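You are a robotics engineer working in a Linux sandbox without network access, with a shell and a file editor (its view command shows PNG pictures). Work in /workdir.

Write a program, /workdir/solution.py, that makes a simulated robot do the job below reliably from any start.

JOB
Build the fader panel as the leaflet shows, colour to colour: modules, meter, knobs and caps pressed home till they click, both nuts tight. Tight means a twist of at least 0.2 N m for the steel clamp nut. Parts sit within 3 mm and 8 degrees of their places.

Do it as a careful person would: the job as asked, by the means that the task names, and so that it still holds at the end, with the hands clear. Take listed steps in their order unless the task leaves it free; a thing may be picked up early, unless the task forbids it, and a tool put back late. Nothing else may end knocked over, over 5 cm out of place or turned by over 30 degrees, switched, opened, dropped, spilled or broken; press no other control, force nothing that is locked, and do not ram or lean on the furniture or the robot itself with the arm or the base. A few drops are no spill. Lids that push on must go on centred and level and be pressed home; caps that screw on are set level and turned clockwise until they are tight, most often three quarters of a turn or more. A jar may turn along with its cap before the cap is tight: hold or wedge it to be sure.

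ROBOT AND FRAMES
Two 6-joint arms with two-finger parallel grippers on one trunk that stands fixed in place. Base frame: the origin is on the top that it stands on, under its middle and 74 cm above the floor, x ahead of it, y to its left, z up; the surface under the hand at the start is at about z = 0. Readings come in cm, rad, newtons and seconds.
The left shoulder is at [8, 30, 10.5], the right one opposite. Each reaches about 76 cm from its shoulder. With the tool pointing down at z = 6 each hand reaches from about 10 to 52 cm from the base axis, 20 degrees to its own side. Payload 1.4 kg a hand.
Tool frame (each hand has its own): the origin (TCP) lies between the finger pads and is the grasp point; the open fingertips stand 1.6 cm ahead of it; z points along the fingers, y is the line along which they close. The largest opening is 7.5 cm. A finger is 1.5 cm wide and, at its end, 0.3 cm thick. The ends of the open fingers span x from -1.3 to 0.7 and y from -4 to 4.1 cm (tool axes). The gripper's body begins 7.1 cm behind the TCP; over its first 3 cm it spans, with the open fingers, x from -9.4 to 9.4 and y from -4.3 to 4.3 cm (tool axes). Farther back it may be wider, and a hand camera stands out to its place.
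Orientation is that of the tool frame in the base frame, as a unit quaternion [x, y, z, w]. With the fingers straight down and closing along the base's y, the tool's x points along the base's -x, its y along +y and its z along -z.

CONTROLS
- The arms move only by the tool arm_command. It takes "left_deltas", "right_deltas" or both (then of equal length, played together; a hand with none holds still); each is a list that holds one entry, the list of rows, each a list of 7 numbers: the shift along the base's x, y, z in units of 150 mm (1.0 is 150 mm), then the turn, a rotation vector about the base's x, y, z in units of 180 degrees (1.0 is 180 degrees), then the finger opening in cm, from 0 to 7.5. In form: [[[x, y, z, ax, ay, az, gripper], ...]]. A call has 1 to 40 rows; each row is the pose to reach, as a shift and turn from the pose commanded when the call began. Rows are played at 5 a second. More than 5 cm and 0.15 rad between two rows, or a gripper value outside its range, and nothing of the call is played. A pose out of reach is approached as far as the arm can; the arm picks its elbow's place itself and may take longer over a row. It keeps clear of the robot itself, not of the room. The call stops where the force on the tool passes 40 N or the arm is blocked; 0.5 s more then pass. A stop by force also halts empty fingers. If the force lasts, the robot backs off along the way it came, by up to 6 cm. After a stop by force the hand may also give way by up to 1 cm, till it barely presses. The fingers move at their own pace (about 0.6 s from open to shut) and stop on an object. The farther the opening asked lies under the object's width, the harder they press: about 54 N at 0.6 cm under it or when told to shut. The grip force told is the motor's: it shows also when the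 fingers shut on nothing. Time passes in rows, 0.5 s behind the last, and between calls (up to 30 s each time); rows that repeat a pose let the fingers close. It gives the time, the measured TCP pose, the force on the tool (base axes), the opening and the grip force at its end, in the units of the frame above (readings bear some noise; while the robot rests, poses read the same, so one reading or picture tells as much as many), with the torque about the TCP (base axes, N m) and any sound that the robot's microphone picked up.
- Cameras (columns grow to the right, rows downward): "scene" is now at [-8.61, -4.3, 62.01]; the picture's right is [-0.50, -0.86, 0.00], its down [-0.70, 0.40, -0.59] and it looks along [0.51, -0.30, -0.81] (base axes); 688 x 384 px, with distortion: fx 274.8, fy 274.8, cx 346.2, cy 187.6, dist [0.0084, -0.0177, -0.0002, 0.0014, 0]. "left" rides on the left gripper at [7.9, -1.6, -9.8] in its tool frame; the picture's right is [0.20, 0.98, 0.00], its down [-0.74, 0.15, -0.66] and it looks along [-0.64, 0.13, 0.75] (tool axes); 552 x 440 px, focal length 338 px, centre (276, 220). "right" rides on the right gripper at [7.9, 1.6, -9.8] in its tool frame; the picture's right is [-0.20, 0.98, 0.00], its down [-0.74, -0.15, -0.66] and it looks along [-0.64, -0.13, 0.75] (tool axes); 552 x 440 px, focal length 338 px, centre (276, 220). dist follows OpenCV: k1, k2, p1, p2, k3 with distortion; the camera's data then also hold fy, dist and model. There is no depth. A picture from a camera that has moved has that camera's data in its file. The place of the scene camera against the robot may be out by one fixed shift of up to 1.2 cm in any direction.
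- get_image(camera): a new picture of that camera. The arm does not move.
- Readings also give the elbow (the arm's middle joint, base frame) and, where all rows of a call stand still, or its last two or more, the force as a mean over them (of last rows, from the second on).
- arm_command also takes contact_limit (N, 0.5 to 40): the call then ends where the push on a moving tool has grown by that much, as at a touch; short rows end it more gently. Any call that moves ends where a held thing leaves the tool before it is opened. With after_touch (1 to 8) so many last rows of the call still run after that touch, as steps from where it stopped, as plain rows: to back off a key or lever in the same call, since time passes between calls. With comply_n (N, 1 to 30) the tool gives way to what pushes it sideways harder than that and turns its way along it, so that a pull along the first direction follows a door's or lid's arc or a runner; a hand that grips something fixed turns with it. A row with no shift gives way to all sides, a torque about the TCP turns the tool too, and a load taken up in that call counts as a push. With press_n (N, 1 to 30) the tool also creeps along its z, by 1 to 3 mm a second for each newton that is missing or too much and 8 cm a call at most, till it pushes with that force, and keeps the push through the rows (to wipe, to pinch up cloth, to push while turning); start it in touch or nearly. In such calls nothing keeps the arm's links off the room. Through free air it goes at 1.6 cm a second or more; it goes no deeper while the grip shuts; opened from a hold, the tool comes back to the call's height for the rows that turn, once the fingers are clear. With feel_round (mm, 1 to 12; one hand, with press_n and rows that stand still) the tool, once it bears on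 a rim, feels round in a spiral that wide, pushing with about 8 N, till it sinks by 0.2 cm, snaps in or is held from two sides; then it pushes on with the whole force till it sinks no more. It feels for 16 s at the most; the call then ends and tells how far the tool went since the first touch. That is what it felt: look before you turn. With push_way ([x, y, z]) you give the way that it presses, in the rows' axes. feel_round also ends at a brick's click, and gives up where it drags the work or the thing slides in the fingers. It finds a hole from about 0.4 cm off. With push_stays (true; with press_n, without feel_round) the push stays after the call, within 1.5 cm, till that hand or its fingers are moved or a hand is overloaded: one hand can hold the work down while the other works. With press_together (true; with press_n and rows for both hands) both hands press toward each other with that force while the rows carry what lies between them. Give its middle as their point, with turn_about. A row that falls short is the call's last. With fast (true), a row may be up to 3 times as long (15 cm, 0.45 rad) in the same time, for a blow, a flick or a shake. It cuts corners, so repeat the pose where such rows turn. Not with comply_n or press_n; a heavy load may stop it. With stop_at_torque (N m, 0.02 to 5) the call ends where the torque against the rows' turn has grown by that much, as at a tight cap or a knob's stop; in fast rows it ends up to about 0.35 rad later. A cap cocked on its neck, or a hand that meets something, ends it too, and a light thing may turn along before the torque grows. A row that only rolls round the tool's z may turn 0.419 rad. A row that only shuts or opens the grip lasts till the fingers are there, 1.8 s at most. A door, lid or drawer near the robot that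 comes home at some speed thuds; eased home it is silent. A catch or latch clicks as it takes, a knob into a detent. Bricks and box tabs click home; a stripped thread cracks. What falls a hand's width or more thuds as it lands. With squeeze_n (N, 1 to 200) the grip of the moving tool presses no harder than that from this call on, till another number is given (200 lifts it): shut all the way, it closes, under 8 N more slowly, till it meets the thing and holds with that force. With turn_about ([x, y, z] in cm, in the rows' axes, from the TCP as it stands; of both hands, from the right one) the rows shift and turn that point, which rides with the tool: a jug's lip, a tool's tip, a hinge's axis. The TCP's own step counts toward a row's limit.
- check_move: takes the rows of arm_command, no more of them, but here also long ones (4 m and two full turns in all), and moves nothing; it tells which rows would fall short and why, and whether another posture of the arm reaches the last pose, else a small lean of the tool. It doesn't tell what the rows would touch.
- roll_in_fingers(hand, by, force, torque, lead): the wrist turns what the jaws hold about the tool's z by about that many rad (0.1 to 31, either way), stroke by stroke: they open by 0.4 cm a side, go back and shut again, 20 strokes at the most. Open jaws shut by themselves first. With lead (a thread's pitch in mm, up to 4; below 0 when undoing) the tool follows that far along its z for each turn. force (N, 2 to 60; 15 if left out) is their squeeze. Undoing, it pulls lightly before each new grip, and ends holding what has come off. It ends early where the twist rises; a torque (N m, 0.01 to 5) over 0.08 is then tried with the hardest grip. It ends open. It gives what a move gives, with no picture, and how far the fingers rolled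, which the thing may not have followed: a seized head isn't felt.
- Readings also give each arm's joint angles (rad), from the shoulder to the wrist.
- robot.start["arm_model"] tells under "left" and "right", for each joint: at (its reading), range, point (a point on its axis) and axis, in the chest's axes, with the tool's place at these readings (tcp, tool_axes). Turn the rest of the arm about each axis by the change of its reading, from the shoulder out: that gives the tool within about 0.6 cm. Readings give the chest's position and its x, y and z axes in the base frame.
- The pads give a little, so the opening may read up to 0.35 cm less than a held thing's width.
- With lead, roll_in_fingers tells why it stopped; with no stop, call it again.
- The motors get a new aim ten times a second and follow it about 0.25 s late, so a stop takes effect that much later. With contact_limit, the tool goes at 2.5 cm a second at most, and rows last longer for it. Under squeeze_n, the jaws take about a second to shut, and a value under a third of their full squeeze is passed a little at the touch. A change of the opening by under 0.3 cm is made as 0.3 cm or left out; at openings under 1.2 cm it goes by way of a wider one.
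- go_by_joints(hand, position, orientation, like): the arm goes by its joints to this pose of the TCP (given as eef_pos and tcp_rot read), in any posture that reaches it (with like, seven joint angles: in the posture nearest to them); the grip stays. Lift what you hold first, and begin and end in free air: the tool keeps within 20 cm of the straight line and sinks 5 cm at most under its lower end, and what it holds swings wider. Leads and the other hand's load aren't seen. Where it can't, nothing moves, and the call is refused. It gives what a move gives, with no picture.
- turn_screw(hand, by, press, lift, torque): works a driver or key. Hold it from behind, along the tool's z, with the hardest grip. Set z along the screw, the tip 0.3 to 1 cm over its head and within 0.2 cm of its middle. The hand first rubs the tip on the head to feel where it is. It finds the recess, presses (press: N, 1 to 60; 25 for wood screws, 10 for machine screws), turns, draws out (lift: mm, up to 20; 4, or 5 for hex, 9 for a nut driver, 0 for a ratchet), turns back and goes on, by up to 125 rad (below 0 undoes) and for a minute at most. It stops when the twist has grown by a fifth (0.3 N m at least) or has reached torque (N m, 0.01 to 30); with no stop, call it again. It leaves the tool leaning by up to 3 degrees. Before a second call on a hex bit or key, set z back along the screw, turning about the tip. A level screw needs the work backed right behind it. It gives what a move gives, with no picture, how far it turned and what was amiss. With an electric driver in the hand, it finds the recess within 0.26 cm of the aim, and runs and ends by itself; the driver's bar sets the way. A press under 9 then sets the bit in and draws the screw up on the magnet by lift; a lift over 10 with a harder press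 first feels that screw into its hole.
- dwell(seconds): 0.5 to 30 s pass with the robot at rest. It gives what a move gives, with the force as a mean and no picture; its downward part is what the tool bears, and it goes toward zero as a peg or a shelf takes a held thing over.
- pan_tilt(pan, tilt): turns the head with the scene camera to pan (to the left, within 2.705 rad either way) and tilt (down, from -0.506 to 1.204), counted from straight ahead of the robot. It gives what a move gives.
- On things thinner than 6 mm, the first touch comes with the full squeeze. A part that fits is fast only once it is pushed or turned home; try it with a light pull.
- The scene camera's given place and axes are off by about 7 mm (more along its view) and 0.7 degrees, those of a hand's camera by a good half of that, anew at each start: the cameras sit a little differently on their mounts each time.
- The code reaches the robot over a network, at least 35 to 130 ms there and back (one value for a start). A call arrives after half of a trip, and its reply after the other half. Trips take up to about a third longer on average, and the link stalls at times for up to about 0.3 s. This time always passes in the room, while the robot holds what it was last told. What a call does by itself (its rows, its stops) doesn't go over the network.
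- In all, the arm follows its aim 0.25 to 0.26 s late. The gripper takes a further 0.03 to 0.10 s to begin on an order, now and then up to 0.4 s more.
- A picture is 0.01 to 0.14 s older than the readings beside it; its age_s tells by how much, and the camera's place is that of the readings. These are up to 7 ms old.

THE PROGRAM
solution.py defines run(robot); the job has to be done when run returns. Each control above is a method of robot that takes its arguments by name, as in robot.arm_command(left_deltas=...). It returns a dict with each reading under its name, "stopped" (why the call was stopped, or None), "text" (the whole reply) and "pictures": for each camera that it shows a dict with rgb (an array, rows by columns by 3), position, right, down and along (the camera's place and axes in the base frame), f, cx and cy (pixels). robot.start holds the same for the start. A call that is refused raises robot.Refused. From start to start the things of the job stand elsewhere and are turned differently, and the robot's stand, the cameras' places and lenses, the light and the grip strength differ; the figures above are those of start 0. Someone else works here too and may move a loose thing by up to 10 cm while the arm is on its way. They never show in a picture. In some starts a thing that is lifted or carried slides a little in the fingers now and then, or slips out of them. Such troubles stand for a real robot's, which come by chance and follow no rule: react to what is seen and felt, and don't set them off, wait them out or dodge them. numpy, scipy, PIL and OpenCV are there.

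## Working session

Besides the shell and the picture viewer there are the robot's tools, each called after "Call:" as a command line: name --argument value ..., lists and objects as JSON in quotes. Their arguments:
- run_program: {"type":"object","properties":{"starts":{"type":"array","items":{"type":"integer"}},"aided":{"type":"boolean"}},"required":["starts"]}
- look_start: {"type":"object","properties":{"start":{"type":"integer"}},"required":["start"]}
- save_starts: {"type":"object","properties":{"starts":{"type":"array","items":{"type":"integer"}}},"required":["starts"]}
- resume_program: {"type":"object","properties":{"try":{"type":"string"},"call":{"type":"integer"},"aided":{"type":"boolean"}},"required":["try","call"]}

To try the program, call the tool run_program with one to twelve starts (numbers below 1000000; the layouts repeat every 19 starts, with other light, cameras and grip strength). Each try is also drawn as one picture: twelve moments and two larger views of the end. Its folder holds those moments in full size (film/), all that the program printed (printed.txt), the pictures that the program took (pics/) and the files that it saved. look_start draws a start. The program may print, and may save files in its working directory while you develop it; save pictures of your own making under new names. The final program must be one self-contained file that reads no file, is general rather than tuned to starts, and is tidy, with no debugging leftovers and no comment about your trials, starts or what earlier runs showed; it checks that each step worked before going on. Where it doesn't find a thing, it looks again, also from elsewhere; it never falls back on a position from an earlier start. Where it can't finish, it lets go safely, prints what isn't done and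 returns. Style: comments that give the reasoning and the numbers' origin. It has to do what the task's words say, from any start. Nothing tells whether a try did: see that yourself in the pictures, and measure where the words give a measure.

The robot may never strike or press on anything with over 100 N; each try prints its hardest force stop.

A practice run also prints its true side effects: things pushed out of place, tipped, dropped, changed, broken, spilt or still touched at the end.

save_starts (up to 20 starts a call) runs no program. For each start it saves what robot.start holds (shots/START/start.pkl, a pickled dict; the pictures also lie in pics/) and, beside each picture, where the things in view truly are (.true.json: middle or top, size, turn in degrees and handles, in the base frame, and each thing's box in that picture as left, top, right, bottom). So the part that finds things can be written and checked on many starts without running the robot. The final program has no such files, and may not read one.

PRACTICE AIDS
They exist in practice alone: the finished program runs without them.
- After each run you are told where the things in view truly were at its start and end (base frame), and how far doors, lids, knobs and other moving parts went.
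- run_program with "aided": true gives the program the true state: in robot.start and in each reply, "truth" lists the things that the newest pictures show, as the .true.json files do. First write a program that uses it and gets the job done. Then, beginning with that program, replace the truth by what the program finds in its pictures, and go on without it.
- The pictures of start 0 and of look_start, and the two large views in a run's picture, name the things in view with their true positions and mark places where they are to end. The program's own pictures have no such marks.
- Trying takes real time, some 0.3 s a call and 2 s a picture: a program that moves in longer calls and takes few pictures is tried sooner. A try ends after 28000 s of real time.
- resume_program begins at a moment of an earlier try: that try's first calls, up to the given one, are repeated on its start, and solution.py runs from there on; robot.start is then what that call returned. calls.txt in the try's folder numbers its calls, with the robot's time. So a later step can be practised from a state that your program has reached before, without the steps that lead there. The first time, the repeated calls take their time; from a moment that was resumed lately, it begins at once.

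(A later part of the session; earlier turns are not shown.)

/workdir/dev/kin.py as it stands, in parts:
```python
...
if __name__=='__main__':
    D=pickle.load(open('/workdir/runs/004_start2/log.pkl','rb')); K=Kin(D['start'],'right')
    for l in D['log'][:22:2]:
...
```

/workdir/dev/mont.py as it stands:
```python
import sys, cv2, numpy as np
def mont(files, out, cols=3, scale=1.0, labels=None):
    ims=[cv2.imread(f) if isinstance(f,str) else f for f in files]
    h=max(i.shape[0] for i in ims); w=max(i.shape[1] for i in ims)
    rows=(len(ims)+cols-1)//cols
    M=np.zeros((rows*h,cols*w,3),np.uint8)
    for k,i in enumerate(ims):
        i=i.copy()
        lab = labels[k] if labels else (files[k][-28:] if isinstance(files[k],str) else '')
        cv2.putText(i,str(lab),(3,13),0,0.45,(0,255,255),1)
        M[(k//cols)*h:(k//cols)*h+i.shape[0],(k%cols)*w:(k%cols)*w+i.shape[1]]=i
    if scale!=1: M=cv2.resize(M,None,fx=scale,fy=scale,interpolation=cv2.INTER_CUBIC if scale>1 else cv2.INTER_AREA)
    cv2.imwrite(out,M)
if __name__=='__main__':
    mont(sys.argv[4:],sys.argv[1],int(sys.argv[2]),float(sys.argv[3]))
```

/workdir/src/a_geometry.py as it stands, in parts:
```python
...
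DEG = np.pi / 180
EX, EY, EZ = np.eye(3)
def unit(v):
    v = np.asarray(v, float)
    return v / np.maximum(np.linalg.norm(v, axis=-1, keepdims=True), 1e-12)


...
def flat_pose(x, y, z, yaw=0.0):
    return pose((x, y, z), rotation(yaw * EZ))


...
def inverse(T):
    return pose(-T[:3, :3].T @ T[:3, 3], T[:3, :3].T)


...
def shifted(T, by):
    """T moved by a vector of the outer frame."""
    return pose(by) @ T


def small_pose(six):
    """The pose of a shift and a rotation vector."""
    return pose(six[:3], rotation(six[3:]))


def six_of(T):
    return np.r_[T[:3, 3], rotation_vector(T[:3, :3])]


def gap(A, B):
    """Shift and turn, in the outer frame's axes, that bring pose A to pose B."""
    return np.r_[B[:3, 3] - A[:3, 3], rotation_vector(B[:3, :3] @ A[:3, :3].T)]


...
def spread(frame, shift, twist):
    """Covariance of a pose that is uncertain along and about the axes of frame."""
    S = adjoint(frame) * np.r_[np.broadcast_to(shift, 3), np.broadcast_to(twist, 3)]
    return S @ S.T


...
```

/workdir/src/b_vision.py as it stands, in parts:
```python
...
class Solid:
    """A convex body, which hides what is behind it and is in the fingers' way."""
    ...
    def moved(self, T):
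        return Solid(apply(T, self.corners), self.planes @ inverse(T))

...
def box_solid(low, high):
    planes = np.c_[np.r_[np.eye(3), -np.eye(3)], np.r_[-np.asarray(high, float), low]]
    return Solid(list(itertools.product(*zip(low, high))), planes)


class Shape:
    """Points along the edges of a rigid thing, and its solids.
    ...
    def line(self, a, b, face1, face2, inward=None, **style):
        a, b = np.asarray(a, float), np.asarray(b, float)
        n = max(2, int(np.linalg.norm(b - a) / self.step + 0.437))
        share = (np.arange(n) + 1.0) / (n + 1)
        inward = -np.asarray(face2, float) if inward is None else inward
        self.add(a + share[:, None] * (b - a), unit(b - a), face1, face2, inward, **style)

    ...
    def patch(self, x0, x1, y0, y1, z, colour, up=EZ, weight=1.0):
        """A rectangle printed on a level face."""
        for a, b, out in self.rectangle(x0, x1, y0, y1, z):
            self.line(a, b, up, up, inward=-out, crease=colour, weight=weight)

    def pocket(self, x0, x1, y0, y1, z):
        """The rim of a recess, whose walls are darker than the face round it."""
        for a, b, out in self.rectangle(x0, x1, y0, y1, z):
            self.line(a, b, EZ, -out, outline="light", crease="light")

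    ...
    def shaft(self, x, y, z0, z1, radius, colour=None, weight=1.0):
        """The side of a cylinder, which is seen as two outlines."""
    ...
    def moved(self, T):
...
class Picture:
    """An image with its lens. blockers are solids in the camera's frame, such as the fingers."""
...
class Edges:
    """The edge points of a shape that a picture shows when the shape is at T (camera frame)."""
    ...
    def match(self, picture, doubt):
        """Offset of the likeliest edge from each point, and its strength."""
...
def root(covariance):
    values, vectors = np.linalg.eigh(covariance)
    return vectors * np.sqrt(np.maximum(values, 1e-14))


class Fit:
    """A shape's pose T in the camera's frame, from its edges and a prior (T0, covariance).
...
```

```bash
cd /workdir; cat > dev/tools.py <<'E'
import sys; sys.path[:0]=['/workdir/src','/workdir/dev']
from b_vision import *
import pickle
np.set_printoptions(precision=3,suppress=True,linewidth=170)
def load(run): return pickle.load(open(f'/workdir/runs/{run}/log.pkl','rb'))
def draw(pic,shape,T,im=None,col=None,s=2,fit=None,blockers=(),gamma=0.7):
    if im is None: im=cv2.resize(((pic.rgb[...,::-1]/255)**gamma*255).astype(np.uint8),None,fx=s,fy=s,interpolation=cv2.INTER_CUBIC)
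    e=Edges(pic,shape,T,blockers)
    if len(e)==0: return im
    off,st=e.match(pic,0.8)
    for uv,o,k in zip(e.uv,off,st):
        c=col or ((0,255,0) if k>.5 and abs(o)<1 else (0,0,255))
        cv2.circle(im,tuple(np.rint(((uv+.5)*s-.5)*16).astype(int)),20,c,-1,cv2.LINE_AA,4)
    return im
def bundle(build,P,free,obs,rounds=4,prior=0.3,verbose=True):
    """obs: dicts pic,T,T0,cov,arg. build(P,arg)->Shape"""
    P=dict(P); P0=dict(P)
    for it in range(rounds):
        H=np.eye(len(free))/prior**2; g=np.array([P0[k]-P[k] for k in free])/prior**2; cache={}; sup=[]; back=[]; rs=[]
        for o in obs:
            a=o.get('arg')
            if a not in cache:
                sh=build(P,a); D=[]
                for k in free:
                    s2=build({**P,k:P[k]+1e-5},a); D.append(((s2.point-sh.point)/1e-5,(np.abs(s2.radius)-np.abs(sh.radius))/1e-5))
                cache[a]=(sh,np.array([d[0] for d in D]),np.array([d[1] for d in D]))
            sh,D,Dr=cache[a]
            f=Fit(o['pic'],sh,o['T0'],o['cov'],start=o.get('T'),search=o.get('T') is None,blockers=o.get('blockers',())); o['T']=f.T; o['fit']=f
            if f.count<10 or f.support<o.get('min',.35): continue
            sup.append(f.support)
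            e=Edges(o['pic'],sh,f.T,o.get('blockers',())); dbt=2.5 if it<rounds-3 else 1.2 if it<rounds-1 else .8
            off,st=e.match(o['pic'],dbt); w=e.weight*st/(1+(off/dbt)**2)**2/.35**2; rs+=list(off[st>.6])
            Jd=np.einsum('knc,nc->nk',D[:,e.index]@f.T[:3,:3].T,e.motion[:,:3])-(Dr[:,e.index]*e.outline*338/e.point[:,2]).T
            S=root(o['cov']); J=e.motion@S; z=np.linalg.solve(S,six_of(f.T@inverse(o['T0'])))
            A=J.T@(w[:,None]*J)+np.eye(6); B=J.T@(w[:,None]*Jd); b=J.T@(w*off)-z
            H+=Jd.T@(w[:,None]*Jd)-B.T@np.linalg.solve(A,B); g+=Jd.T@(w*off)-B.T@np.linalg.solve(A,b)
        d=np.linalg.solve(H,g)
        for k,v in zip(free,d): P[k]+=v
        if verbose: print(it,'used',len(sup),'support',np.mean(sup).round(3),'med|off|',np.median(np.abs(rs)).round(3),'max step',np.abs(d).max().round(3))
    sd=np.sqrt(np.diag(np.linalg.inv(H)))
    print(', '.join(f"{k}={P[k]:.3f}"+(f"(±{s:.2f})" if s>.015 else '') for k,s in zip(free,sd)))
    return P
MOUNT=small_pose(np.array([7.87,1.623,-9.853,-0.5154,-0.6319,1.6895]))
def mount(h): return MOUNT if h=='right' else np.diag([1,-1,1,1])@MOUNT@np.diag([-1,1,1,1])
E
cat > dev/ba_f.py <<'E'
from tools import *
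from mont import mont
P=dict(x0=.8,zt=1.55,to=.27,ky=.7,kz=-1.3,sy=2.4,sz=-4.7,x1=-.2,x2=-2.0,ny=.3,ty=.0,rz=-6.3,rx=.8,qz=-7.0,qx=.6,by=2.4)
def build(p,arg):
    h,op=arg; S=Shape(.25); m=1 if h=='right' else -1; x0=p['x0']
    for s in (1,-1):
        V=lambda x,y,z:(x,s*(op/2+y),z)
        o=s*EY
        def L(a,b,n1,n2): S.line(V(*a),V(*b),unit(n1),unit(n2))
        L((x0,p['to'],p['zt']),(x0,p['ky'],p['kz']),EX,o+.2*EZ-.4*EX)
        L((x0,p['ky'],p['kz']),(x0,p['sy'],p['sz']),EX,o+.5*EZ-.4*EX)
        L((x0,p['sy'],p['sz']),(x0,p['by'],-6.2),EX,o-.4*EX)
        L((p['x1'],0,p['zt']),(p['x2'],0,-4),-o,-EX+.3*EZ)
        L((x0,0,p['zt']),(p['x1'],0,p['zt']),-o,EZ)
        L((x0,p['ty'],p['zt']),(x0,p['ny'],-5.2),EX,-o)
    S.line((p['rx'],-m*(op/2-.9),p['rz']),(p['rx'],-m*(op/2-3.0),p['rz']),EX,EZ)
    if op>6: S.line((p['qx'],m*.2,p['qz']),(p['qx'],m*3.6,p['qz']),EX,EZ)
    return S
obs=[]
def add(d,h,op):
    T0=inverse(mount(h)); obs.append(dict(pic=Picture(d),T0=T0,cov=spread(np.eye(4),.25,.3*DEG),arg=(h,round(op,2)),min=.3))
for s in range(19):
    st=pickle.load(open(f'/workdir/shots/{s}/start.pkl','rb'))
    for h in ('right','left'): add(st['pictures'][h],h,st[h+'_opening'])
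for r in (0,5,10,11):
    for l in load(f'005_start{r}')['log']:
        if l['tag'] in('g5','g3','g1.8','g7.5'): add(l['pic'],l['cam'],l['read'][l['cam']+'_opening'])
P=bundle(build,P,list(P),obs,rounds=7)
for o in obs: o['T']=None
P=bundle(build,P,list(P),obs,rounds=5)
E=np.array([np.r_[(inverse(o['T'])[:3,3]-inverse(o['T0'])[:3,3]),gap(inverse(o['T0']),inverse(o['T']))[3:]/DEG,o['fit'].support] for o in obs]); print(E[:38].mean(0),E[:38].std(0)); print(E[38:54])
mont([draw(o['pic'],build(P,o['arg']),o['T'],s=1.6)[200:] for o in (obs[4],obs[7],obs[39],obs[44])],'/workdir/view/a.png',2,1,labels='abcd')
E
python3 dev/ba_f.py
```

```text
0 used 70 support 0.478 med|off| 0.893 max step 0.343
1 used 68 support 0.498 med|off| 0.857 max step 0.269
2 used 69 support 0.551 med|off| 0.544 max step 0.281
3 used 70 support 0.575 med|off| 0.399 max step 0.243
4 used 70 support 0.597 med|off| 0.281 max step 0.151
5 used 70 support 0.6 med|off| 0.278 max step 0.118
6 used 70 support 0.603 med|off| 0.255 max step 0.07
x0=0.683(±0.03), zt=1.276(±0.03), to=0.274, ky=0.740, kz=-1.323(±0.03), sy=2.411, sz=-5.313(±0.03), x1=-0.962(±0.03), x2=-1.800(±0.03), ny=0.354, ty=-0.040, rz=-7.291(±0.04), rx=1.683(±0.07), qz=-7.644(±0.04), qx=0.696(±0.10), by=2.403
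0 used 70 support 0.634 med|off| 0.365 max step 0.359
1 used 70 support 0.64 med|off| 0.352 max step 0.19
2 used 70 support 0.646 med|off| 0.279 max step 0.084
3 used 70 support 0.645 med|off| 0.271 max step 0.041
4 used 70 support 0.647 med|off| 0.243 max step 0.063
x0=0.668(±0.03), zt=1.372(±0.03), to=0.276, ky=0.749, kz=-1.274(±0.03), sy=2.363, sz=-5.113(±0.03), x1=-1.030(±0.03), x2=-2.197(±0.04), ny=0.346, ty=-0.053, rz=-7.104(±0.04), rx=1.348(±0.06), qz=-7.437(±0.04), qx=0.311(±0.08), by=2.354
[ 0.119  0.036  0.016 -0.031 -0.13  -0.013  0.62 ] [0.341 0.223 0.341 0.218 0.239 0.259 0.073]
[[ 0.16   0.006 -0.359  0.264  0.21  -0.07   0.575]
 [ 0.252 -0.052 -0.387  0.101 -0.166 -0.256  0.793]
 [ 0.235 -0.033 -0.378  0.173 -0.192 -0.195  0.773]
 [ 0.3   -0.002 -0.557  0.2   -0.166 -0.172  0.694]
 [-0.232 -0.116 -0.02  -0.056  0.219  0.119  0.639]
 [-0.234 -0.091 -0.012 -0.046  0.2    0.272  0.651]
 [-0.256 -0.079 -0.012 -0.031  0.267  0.339  0.705]
 [-0.204 -0.175  0.022  0.114 -0.294 -0.16   0.616]
 [-0.117 -0.206  0.327  0.204 -0.368 -0.034  0.787]
 [-0.092 -0.252  0.325  0.259 -0.377 -0.394  0.798]
 [-0.169 -0.262  0.313  0.09  -0.09  -0.212  0.697]
 [-0.113 -0.251  0.198  0.027 -0.154 -0.244  0.705]
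 [-0.16   0.124 -0.374  0.353 -0.334 -0.042  0.657]
 [-0.171  0.148 -0.378  0.348 -0.264  0.12   0.717]
 [-0.198  0.152 -0.387  0.309 -0.095  0.178  0.7  ]
 [-0.231 -0.024 -0.459 -0.061  0.03  -0.421  0.551]]
```

View /workdir/view/a.png

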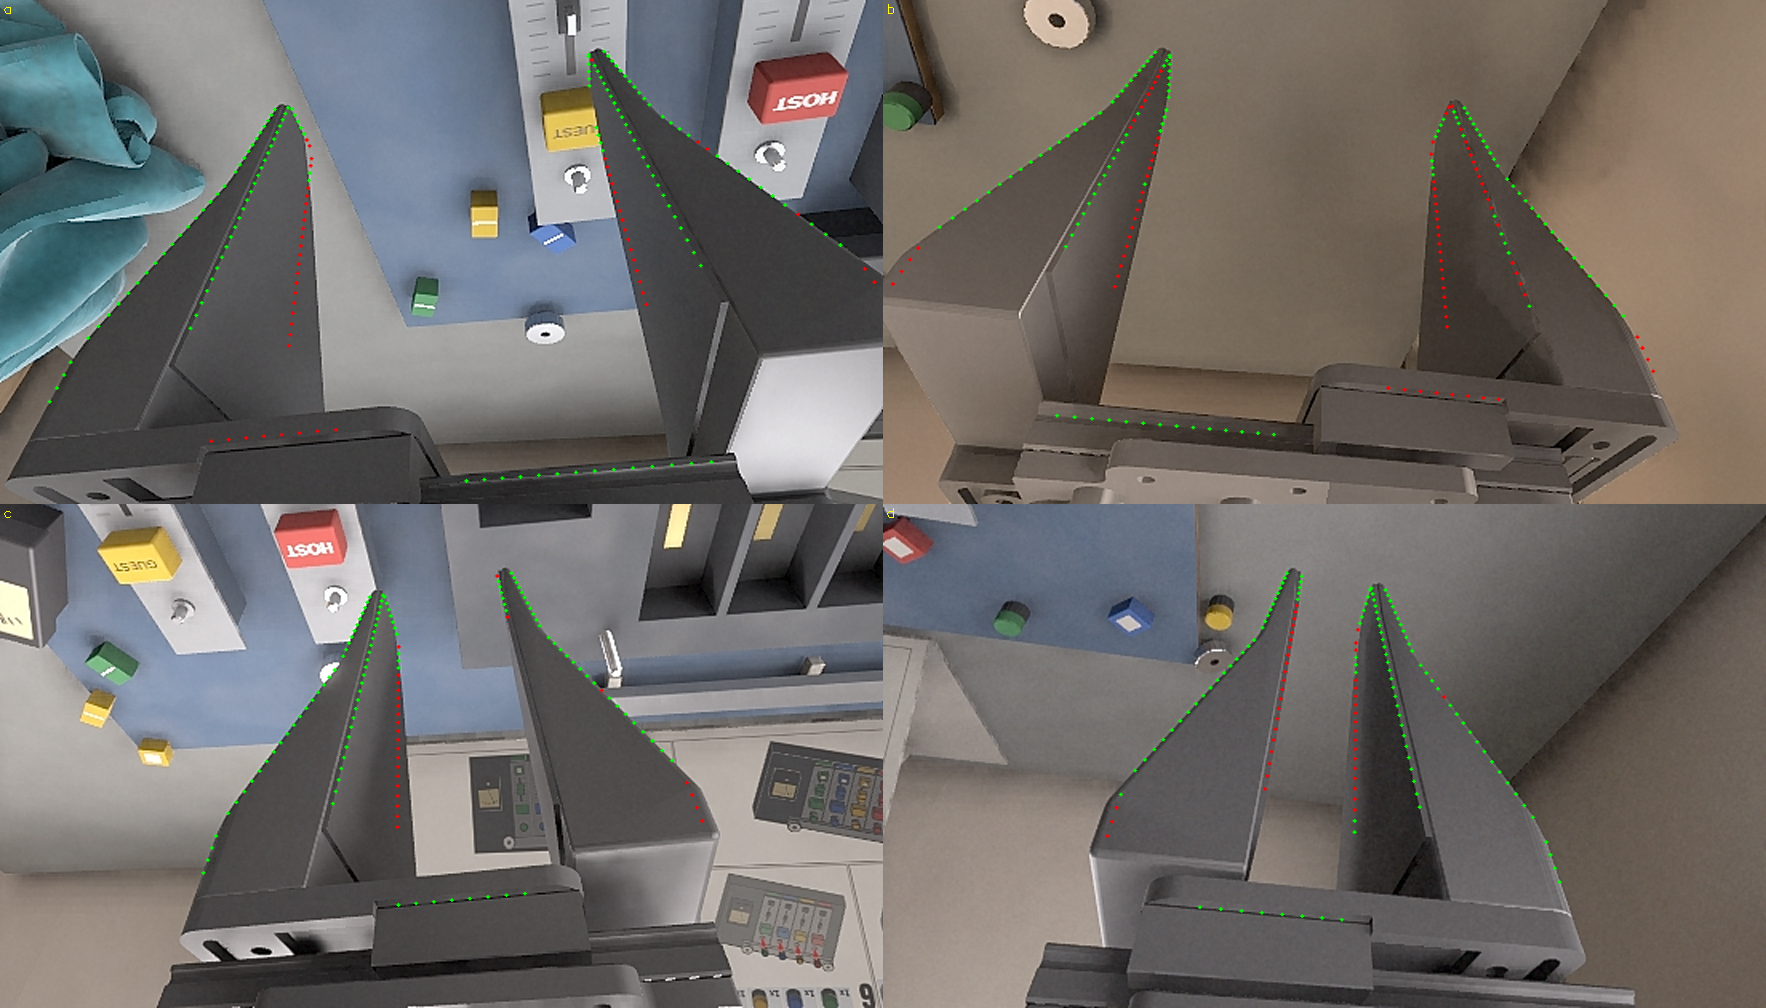

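```bash
cd /workdir; cat > /tmp/t.py <<'E'
import sys; sys.path[:0]=['/workdir/dev']
from tools import *
M=shifted(MOUNT,[-.42,.115,-.03])
def ray(X,Y): return M[:3,:3]@np.array([((X-1)/3-275.5)/338.1,(130+(Y-1)/3-219.5)/338.1,1])
def hit(X,Y,n,d): r=ray(X,Y); return (M[:3,3]+r*(d-n@M[:3,3])/(n@r)).round(2)
for c in ((557,213),(575,450),(590,698)): print('far',hit(*c,np.array([0,-1,.053]),3.735+.07))
for c in ((1095,95),(1237,783)): print('farB',hit(*c,np.array([0,1,.053]),3.735+.07))
for c in ((450,715),(690,693)): print('rack',hit(*c,EX,.68))
for c in ((800,825),(1340,780)): print('rail',hit(*c,EX,.3),hit(*c,EX,0))
for c in ((765,715),(815,822),(1350,780),(1385,865),(1540,865),(1655,578),(1397,600),(0,795)): print('c',c,hit(*c,EX,.68))
E
python3 /tmp/t.py
```

```text
far [-0.33 -3.73  1.35]
far [-2.6  -3.86 -1.04]
far [-4.74 -3.99 -3.48]
farB [0.   3.73 1.46]
farB [-6.24  4.05 -4.63]
rack [ 0.68 -2.54 -6.35]
rack [ 0.68 -0.67 -6.36]
rail [ 0.3   0.07 -7.17] [ 0.    0.   -7.06]
rail [ 0.3   3.56 -7.17] [-0.    3.64 -7.06]
c (765, 715) [ 0.68 -0.1  -6.58]
c (815, 822) [ 0.68  0.26 -7.31]
c (1350, 780) [ 0.68  3.52 -7.32]
c (1385, 865) [ 0.68  3.54 -7.78]
c (1540, 865) [ 0.68  4.32 -7.84]
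c (1655, 578) [ 0.68  5.8  -6.25]
c (1397, 600) [ 0.68  4.23 -6.22]
c (0, 795) [ 0.68 -6.21 -6.62]
```

```bash
cd /workdir; python3 - <<'E'
s=open('dev/ba_f.py').read()
s=s.replace("P=dict(x0=.8,zt=1.55,to=.27,ky=.7,kz=-1.3,sy=2.4,sz=-4.7,x1=-.2,x2=-2.0,ny=.3,ty=.0,rz=-6.3,rx=.8,qz=-7.0,qx=.6,by=2.4)","P=dict(x0=.68,zt=1.42,to=.27,ky=.72,kz=-1.3,sy=2.36,sz=-4.9,x1=-.25,x2=-5.3,y2=.28,ny=.34,ty=.0,rz=-6.35,rx=.68,qz=-7.17,qx=.3,by=2.36)")
s=s.replace("L((p['x1'],0,p['zt']),(p['x2'],0,-4),-o,-EX+.3*EZ)","L((p['x1'],p['ty'],p['zt']),(p['x2'],p['y2'],-4),-o,-EX+EZ)").replace("L((x0,0,p['zt']),(p['x1'],0,p['zt']),-o,EZ)","L((x0,p['ty'],p['zt']),(p['x1'],p['ty'],p['zt']),-o,EZ)")
s=s.replace("(p['rx'],-m*(op/2-3.0),p['rz'])","(p['rx'],-m*(op/2-3.0),p['rz'])").replace("    S.line((p['rx']","    if op>4: S.line((p['rx']").replace("L((x0,p['ty'],p['zt']),(x0,p['ny'],-5.2),EX,-o)","if s*m>0 and op<2.2: L((x0,p['ty'],p['zt']),(x0,p['ny'],-5.2),EX,-o)").replace("        L((p['x1'],p['ty']","        if s*m<0 or op>4: L((p['x1'],p['ty']").replace("        L((x0,p['ty'],p['zt']),(p['x1']","        if s*m<0 or op>4: L((x0,p['ty'],p['zt']),(p['x1']")
s=s.replace("mont([draw(o['pic'],build(P,o['arg']),o['T'],s=1.6)[200:]","mont([draw(o['pic'],build(P,o['arg']),o['T'],s=1.3)[160:]")
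open('dev/ba_f.py','w').write(s)
E
python3 dev/ba_f.py
```

```text
0 used 70 support 0.576 med|off| 0.729 max step 0.638
1 used 70 support 0.734 med|off| 0.303 max step 0.18
2 used 70 support 0.786 med|off| 0.214 max step 0.279
3 used 70 support 0.805 med|off| 0.19 max step 0.096
4 used 70 support 0.806 med|off| 0.175 max step 0.031
5 used 70 support 0.807 med|off| 0.168 max step 0.022
6 used 70 support 0.809 med|off| 0.157 max step 0.028
x0=0.725(±0.03), zt=1.212(±0.03), to=0.278, ky=0.737, kz=-1.356(±0.03), sy=2.299, sz=-5.067(±0.03), x1=-0.541(±0.03), x2=-5.289(±0.05), y2=0.240, ny=0.282, ty=-0.051, rz=-6.565(±0.04), rx=0.775(±0.06), qz=-7.231(±0.04), qx=0.074(±0.06), by=2.302
0 used 70 support 0.817 med|off| 0.15 max step 0.047
1 used 70 support 0.821 med|off| 0.154 max step 0.034
2 used 70 support 0.82 med|off| 0.152 max step 0.027
3 used 70 support 0.823 med|off| 0.145 max step 0.013
4 used 70 support 0.822 med|off| 0.142 max step 0.011
x0=0.727(±0.03), zt=1.186(±0.03), to=0.277, ky=0.735, kz=-1.381(±0.03), sy=2.296, sz=-5.085(±0.03), x1=-0.536(±0.03), x2=-5.218(±0.05), y2=0.227, ny=0.278, ty=-0.056, rz=-6.569(±0.04), rx=0.770(±0.06), qz=-7.222(±0.03), qx=0.035(±0.06), by=2.298
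[ 0.141  0.029 -0.032 -0.031 -0.122 -0.013  0.824] [0.359 0.211 0.376 0.223 0.239 0.173 0.081]
[[ 0.146 -0.064 -0.115 -0.226 -0.05   0.211  0.588]
 [ 0.191 -0.011 -0.43   0.25   0.097 -0.049  0.888]
 [ 0.122 -0.067 -0.297  0.114  0.025 -0.156  0.873]
 [ 0.277 -0.005 -0.545  0.258  0.001 -0.14   0.883]
 [-0.313 -0.045  0.33  -0.149  0.007  0.084  0.608]
 [-0.288 -0.115 -0.017 -0.126  0.346  0.107  0.82 ]
 [-0.334 -0.08   0.042 -0.096  0.337  0.225  0.852]
 [-0.209 -0.133 -0.124 -0.101  0.176  0.132  0.785]
 [-0.145 -0.205  0.241  0.242 -0.042 -0.019  0.853]
 [-0.175 -0.203  0.367  0.322 -0.184  0.008  0.858]
 [-0.251 -0.225  0.381  0.168  0.052  0.075  0.869]
 [-0.118 -0.246  0.25   0.213 -0.167 -0.208  0.882]
 [-0.251  0.148 -0.08   0.109 -0.312 -0.186  0.576]
 [-0.236  0.099 -0.377  0.217 -0.051 -0.177  0.858]
 [-0.292  0.129 -0.282  0.306 -0.074 -0.149  0.85 ]
 [-0.15   0.094 -0.565  0.194 -0.044 -0.035  0.842]]
```

View /workdir/view/a.png

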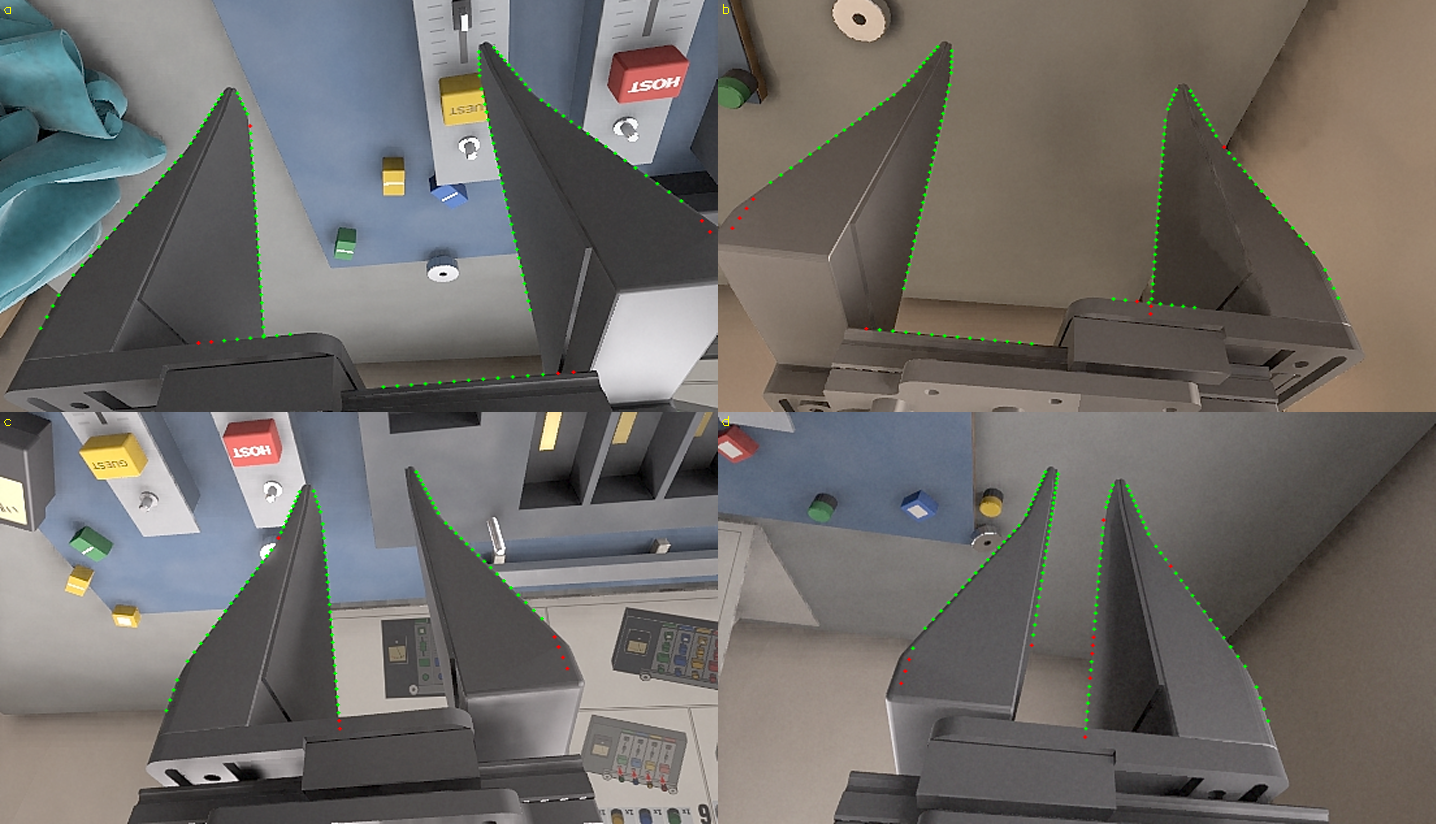

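```bash
cd /workdir; cat >> dev/tools.py <<'E'
def finger_solids(h,op,M=None):
    Mi=inverse(mount(h) if M is None else M); out=[]; g=0 if M is not None else .35
    for s in (1,-1):
        V=lambda L:[(x,s*(op/2+y),z) for x,y,z in L]
        out.append(Solid(V([(.73+g,-.06-g,1.4+g),(.73+g,.28+g,1.4+g),(-.5-g,-.06-g,1.3+g),(-.5-g,.28+g,1.3+g),(.73+g,.74+g,-1.38),(.73+g,.07-g,-1.38),(-2.9-g,.07-g,-1.38),(-1,.74+g,-1.38)])).moved(Mi))
        out.append(Solid(V([(.73+g,.74+g,-1.38),(.73+g,.07-g,-1.38),(-2.9-g,.07-g,-1.38),(-1,.74+g,-1.38),(.73+g,2.5+g,-5),(.73+g,2.5+g,-7),(.73+g,.3-g,-7),(-7-g,.3-g,-6),(-7,.3-g,-7),(-3,2.5,-7)])).moved(Mi))
    out.append(box_solid((-5,-7,-9),(.8+g,7,-6.5+g)).moved(Mi))
    return out
E
cat > dev/ba_c.py <<'E'
from tools import *
from mont import mont
P={'H': 4.47, 'bx1': 7.97, 'bx0': -7.1, 'bw': 1.86, 'pitch': 4.2, 'gx0': -0.59, 'gx1': 5.44, 'gw': 0.39, 'fz': 1.98, 'cx1': 10.61,'cx0':-10, 'cy1': 11.17, 'cy0': -17.29, 'sx': 8.74, 'sy': 9.71, 'sz': 7.08,'sr':.3, 'mx0': -4.87, 'mx1': 1.79, 'my0': -15.68, 'my1': -10.96, 'tx0': -9.61, 'tx1': -8.43, 'tw': 1.67,'tz':0,'z0':1.0}
COL=('red','yellow','blue','green')
def console(p,arg=None):
    S=Shape(.5); H=p['H']
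    S.box(p['cx0'],p['cx1'],p['cy0'],p['cy1'],p['z0'],H,edges='tsb'); S.solids=[]
    ys=[p['cy1']]
    for i in range(4):
        y=(1.5-i)*p['pitch']; S.pocket(p['bx0'],p['bx1'],y-p['bw'],y+p['bw'],H); ys+=[y+p['bw'],y-p['bw']]
        S.patch(p['gx0'],p['gx1'],y-p['gw'],y+p['gw'],p['fz'],'yellow',weight=.5)
        S.patch(p['tx0'],p['tx1'],y-p['tw'],y+p['tw'],H+p['tz'],COL[i])
    ys.append(p['cy0'])
    for a,b in zip(ys[1::2],ys[::2]): S.solids.append(box_solid((p['cx0'],a,p['z0']),(p['cx1'],b,H)))
    for a,b in ((p['cx0'],p['bx0']),(p['bx1'],p['cx1'])): S.solids.append(box_solid((a,p['cy0'],p['z0']),(b,p['cy1'],H)))
    S.pocket(p['mx0'],p['mx1'],p['my0'],p['my1'],H)
    for s in (1,-1): S.shaft(p['sx'],s*p['sy'],H,p['sz']-.1,p['sr'],weight=.5)
    return S
def observations(runs):
    obs=[]
    for run in runs:
        D=load(run); s=run.split('start')[1]
        import json; bar=json.load(open(f'/workdir/shots/{s}/pics/000_scene.true.json'))['things'][0]['centre']
        C=flat_pose(bar[0]-17,bar[1],0)
        for i,l in enumerate(D['log']):
            h=l['cam']
            if l['tag'] not in ('cal','') and 'module' not in l['tag'] and 'meter' not in l['tag']: continue
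            pic=Picture(l['pic']); pic.blockers=finger_solids(h,l['read'][h+'_opening'])
            T0=inverse(pic.given)@C; tool=inverse(mount(h))
            cov=spread(tool,.45,2.2*DEG)
            obs.append(dict(pic=pic,T0=T0,cov=cov,run=run,h=h,i=i,C=C,read=l['read'],min=.45))
    return obs
if __name__=='__main__':
    obs=observations(['004_start2','005_start11','005_start5','005_start10','005_start0'])
    obs=[o for o in obs if len(Edges(o['pic'],console(P),o['T0']))>150]
    t=time.time(); S=console(P)
    for key in sorted({(o['run'],o['h']) for o in obs}):
        oo=[o for o in obs if (o['run'],o['h'])==key]
        F=[Fit(o['pic'],S,o['T0'],o['cov']) for o in oo]
        print(key,' '.join('%.2f'%f.support for f in F))
        for o,f in zip(oo,F): o['T']=f.T
    print('t/fit',(time.time()-t)/len(obs))
    P=bundle(console,P,[k for k in P if k not in('pitch','H','sx','tz')],obs,rounds=5)
    pickle.dump((P,[(o['run'],o['i'],o['T'],o['fit'].support,o['fit'].information) for o in obs]),open('/workdir/dev/console.pkl','wb'))
    mont([cv2.rotate(draw(o['pic'],console(P),o['T'],s=1.2),cv2.ROTATE_180) for o in obs[5::31]][:6],'/workdir/view/a.png',3,1,labels='abcdef')
E
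python3 dev/ba_c.py
```

```text
('004_start2', 'right') 0.87 0.78 0.88 0.81 0.77 0.84 0.81 0.75 0.86 0.81 0.80 0.81
('005_start0', 'left') 0.86 0.82 0.68 0.88 0.78 0.86 0.84 0.73 0.79 0.72 0.84 0.87 0.76 0.74 0.62 0.75 0.83 0.85 0.86 0.58 0.73 0.78
('005_start0', 'right') 0.82 0.89 0.81 0.61 0.70 0.81 0.88 0.73 0.70 0.74 0.75 0.85 0.93 0.85 0.79 0.86 0.43 0.77 0.84 0.87 0.83 0.84
('005_start10', 'left') 0.49 0.90 0.81 0.87 0.24 0.80 0.20 0.84 0.24 0.23 0.87 0.79 0.84 0.21 0.54 0.78 0.87 0.26 0.83 0.94 0.20 0.84
('005_start10', 'right') 0.80 0.84 0.86 0.89 0.79 0.86 0.70 0.81 0.63 0.86 0.85 0.83 0.73 0.77 0.78 0.86 0.89 0.85 0.78 0.88 0.81 0.84
('005_start11', 'left') 0.65 0.87 0.86 0.89 0.85 0.86 0.83 0.81 0.62 0.65 0.82 0.86 0.69 0.82 0.72 0.88 0.58 0.72 0.78 0.79 0.81 0.80
('005_start11', 'right') 0.60 0.72 0.73 0.84 0.69 0.76 0.72 0.69 0.75 0.77 0.77 0.62 0.73 0.79 0.76 0.73 0.74 0.75 0.80 0.80 0.81 0.70
('005_start5', 'left') 0.73 0.74 0.76 0.86 0.74 0.85 0.86 0.54 0.81 0.82 0.73 0.79 0.73 0.68 0.60 0.84 0.73 0.75 0.82 0.80 0.56 0.68
('005_start5', 'right') 0.81 0.86 0.87 0.82 0.84 0.87 0.86 0.86 0.84 0.54 0.64 0.90 0.85 0.88 0.88 0.88 0.88 0.89 0.80 0.86 0.82 0.86
t/fit 0.06381985228112404
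0 used 180 support 0.789 med|off| 0.223 max step 0.133
1 used 180 support 0.856 med|off| 0.132 max step 0.1
2 used 181 support 0.882 med|off| 0.126 max step 0.01
3 used 181 support 0.882 med|off| 0.12 max step 0.003
4 used 181 support 0.882 med|off| 0.118 max step 0.003
bx1=7.997, bx0=-7.138, bw=1.869, gx0=-0.590, gx1=5.447, gw=0.416, fz=2.056, cx1=10.626, cx0=-9.759, cy1=11.192, cy0=-17.186, sy=9.696, sz=7.080(±0.30), sr=0.291, mx0=-4.937, mx1=1.788, my0=-15.660, my1=-10.928, tx0=-9.541, tx1=-8.422, tw=1.710, z0=1.093
```

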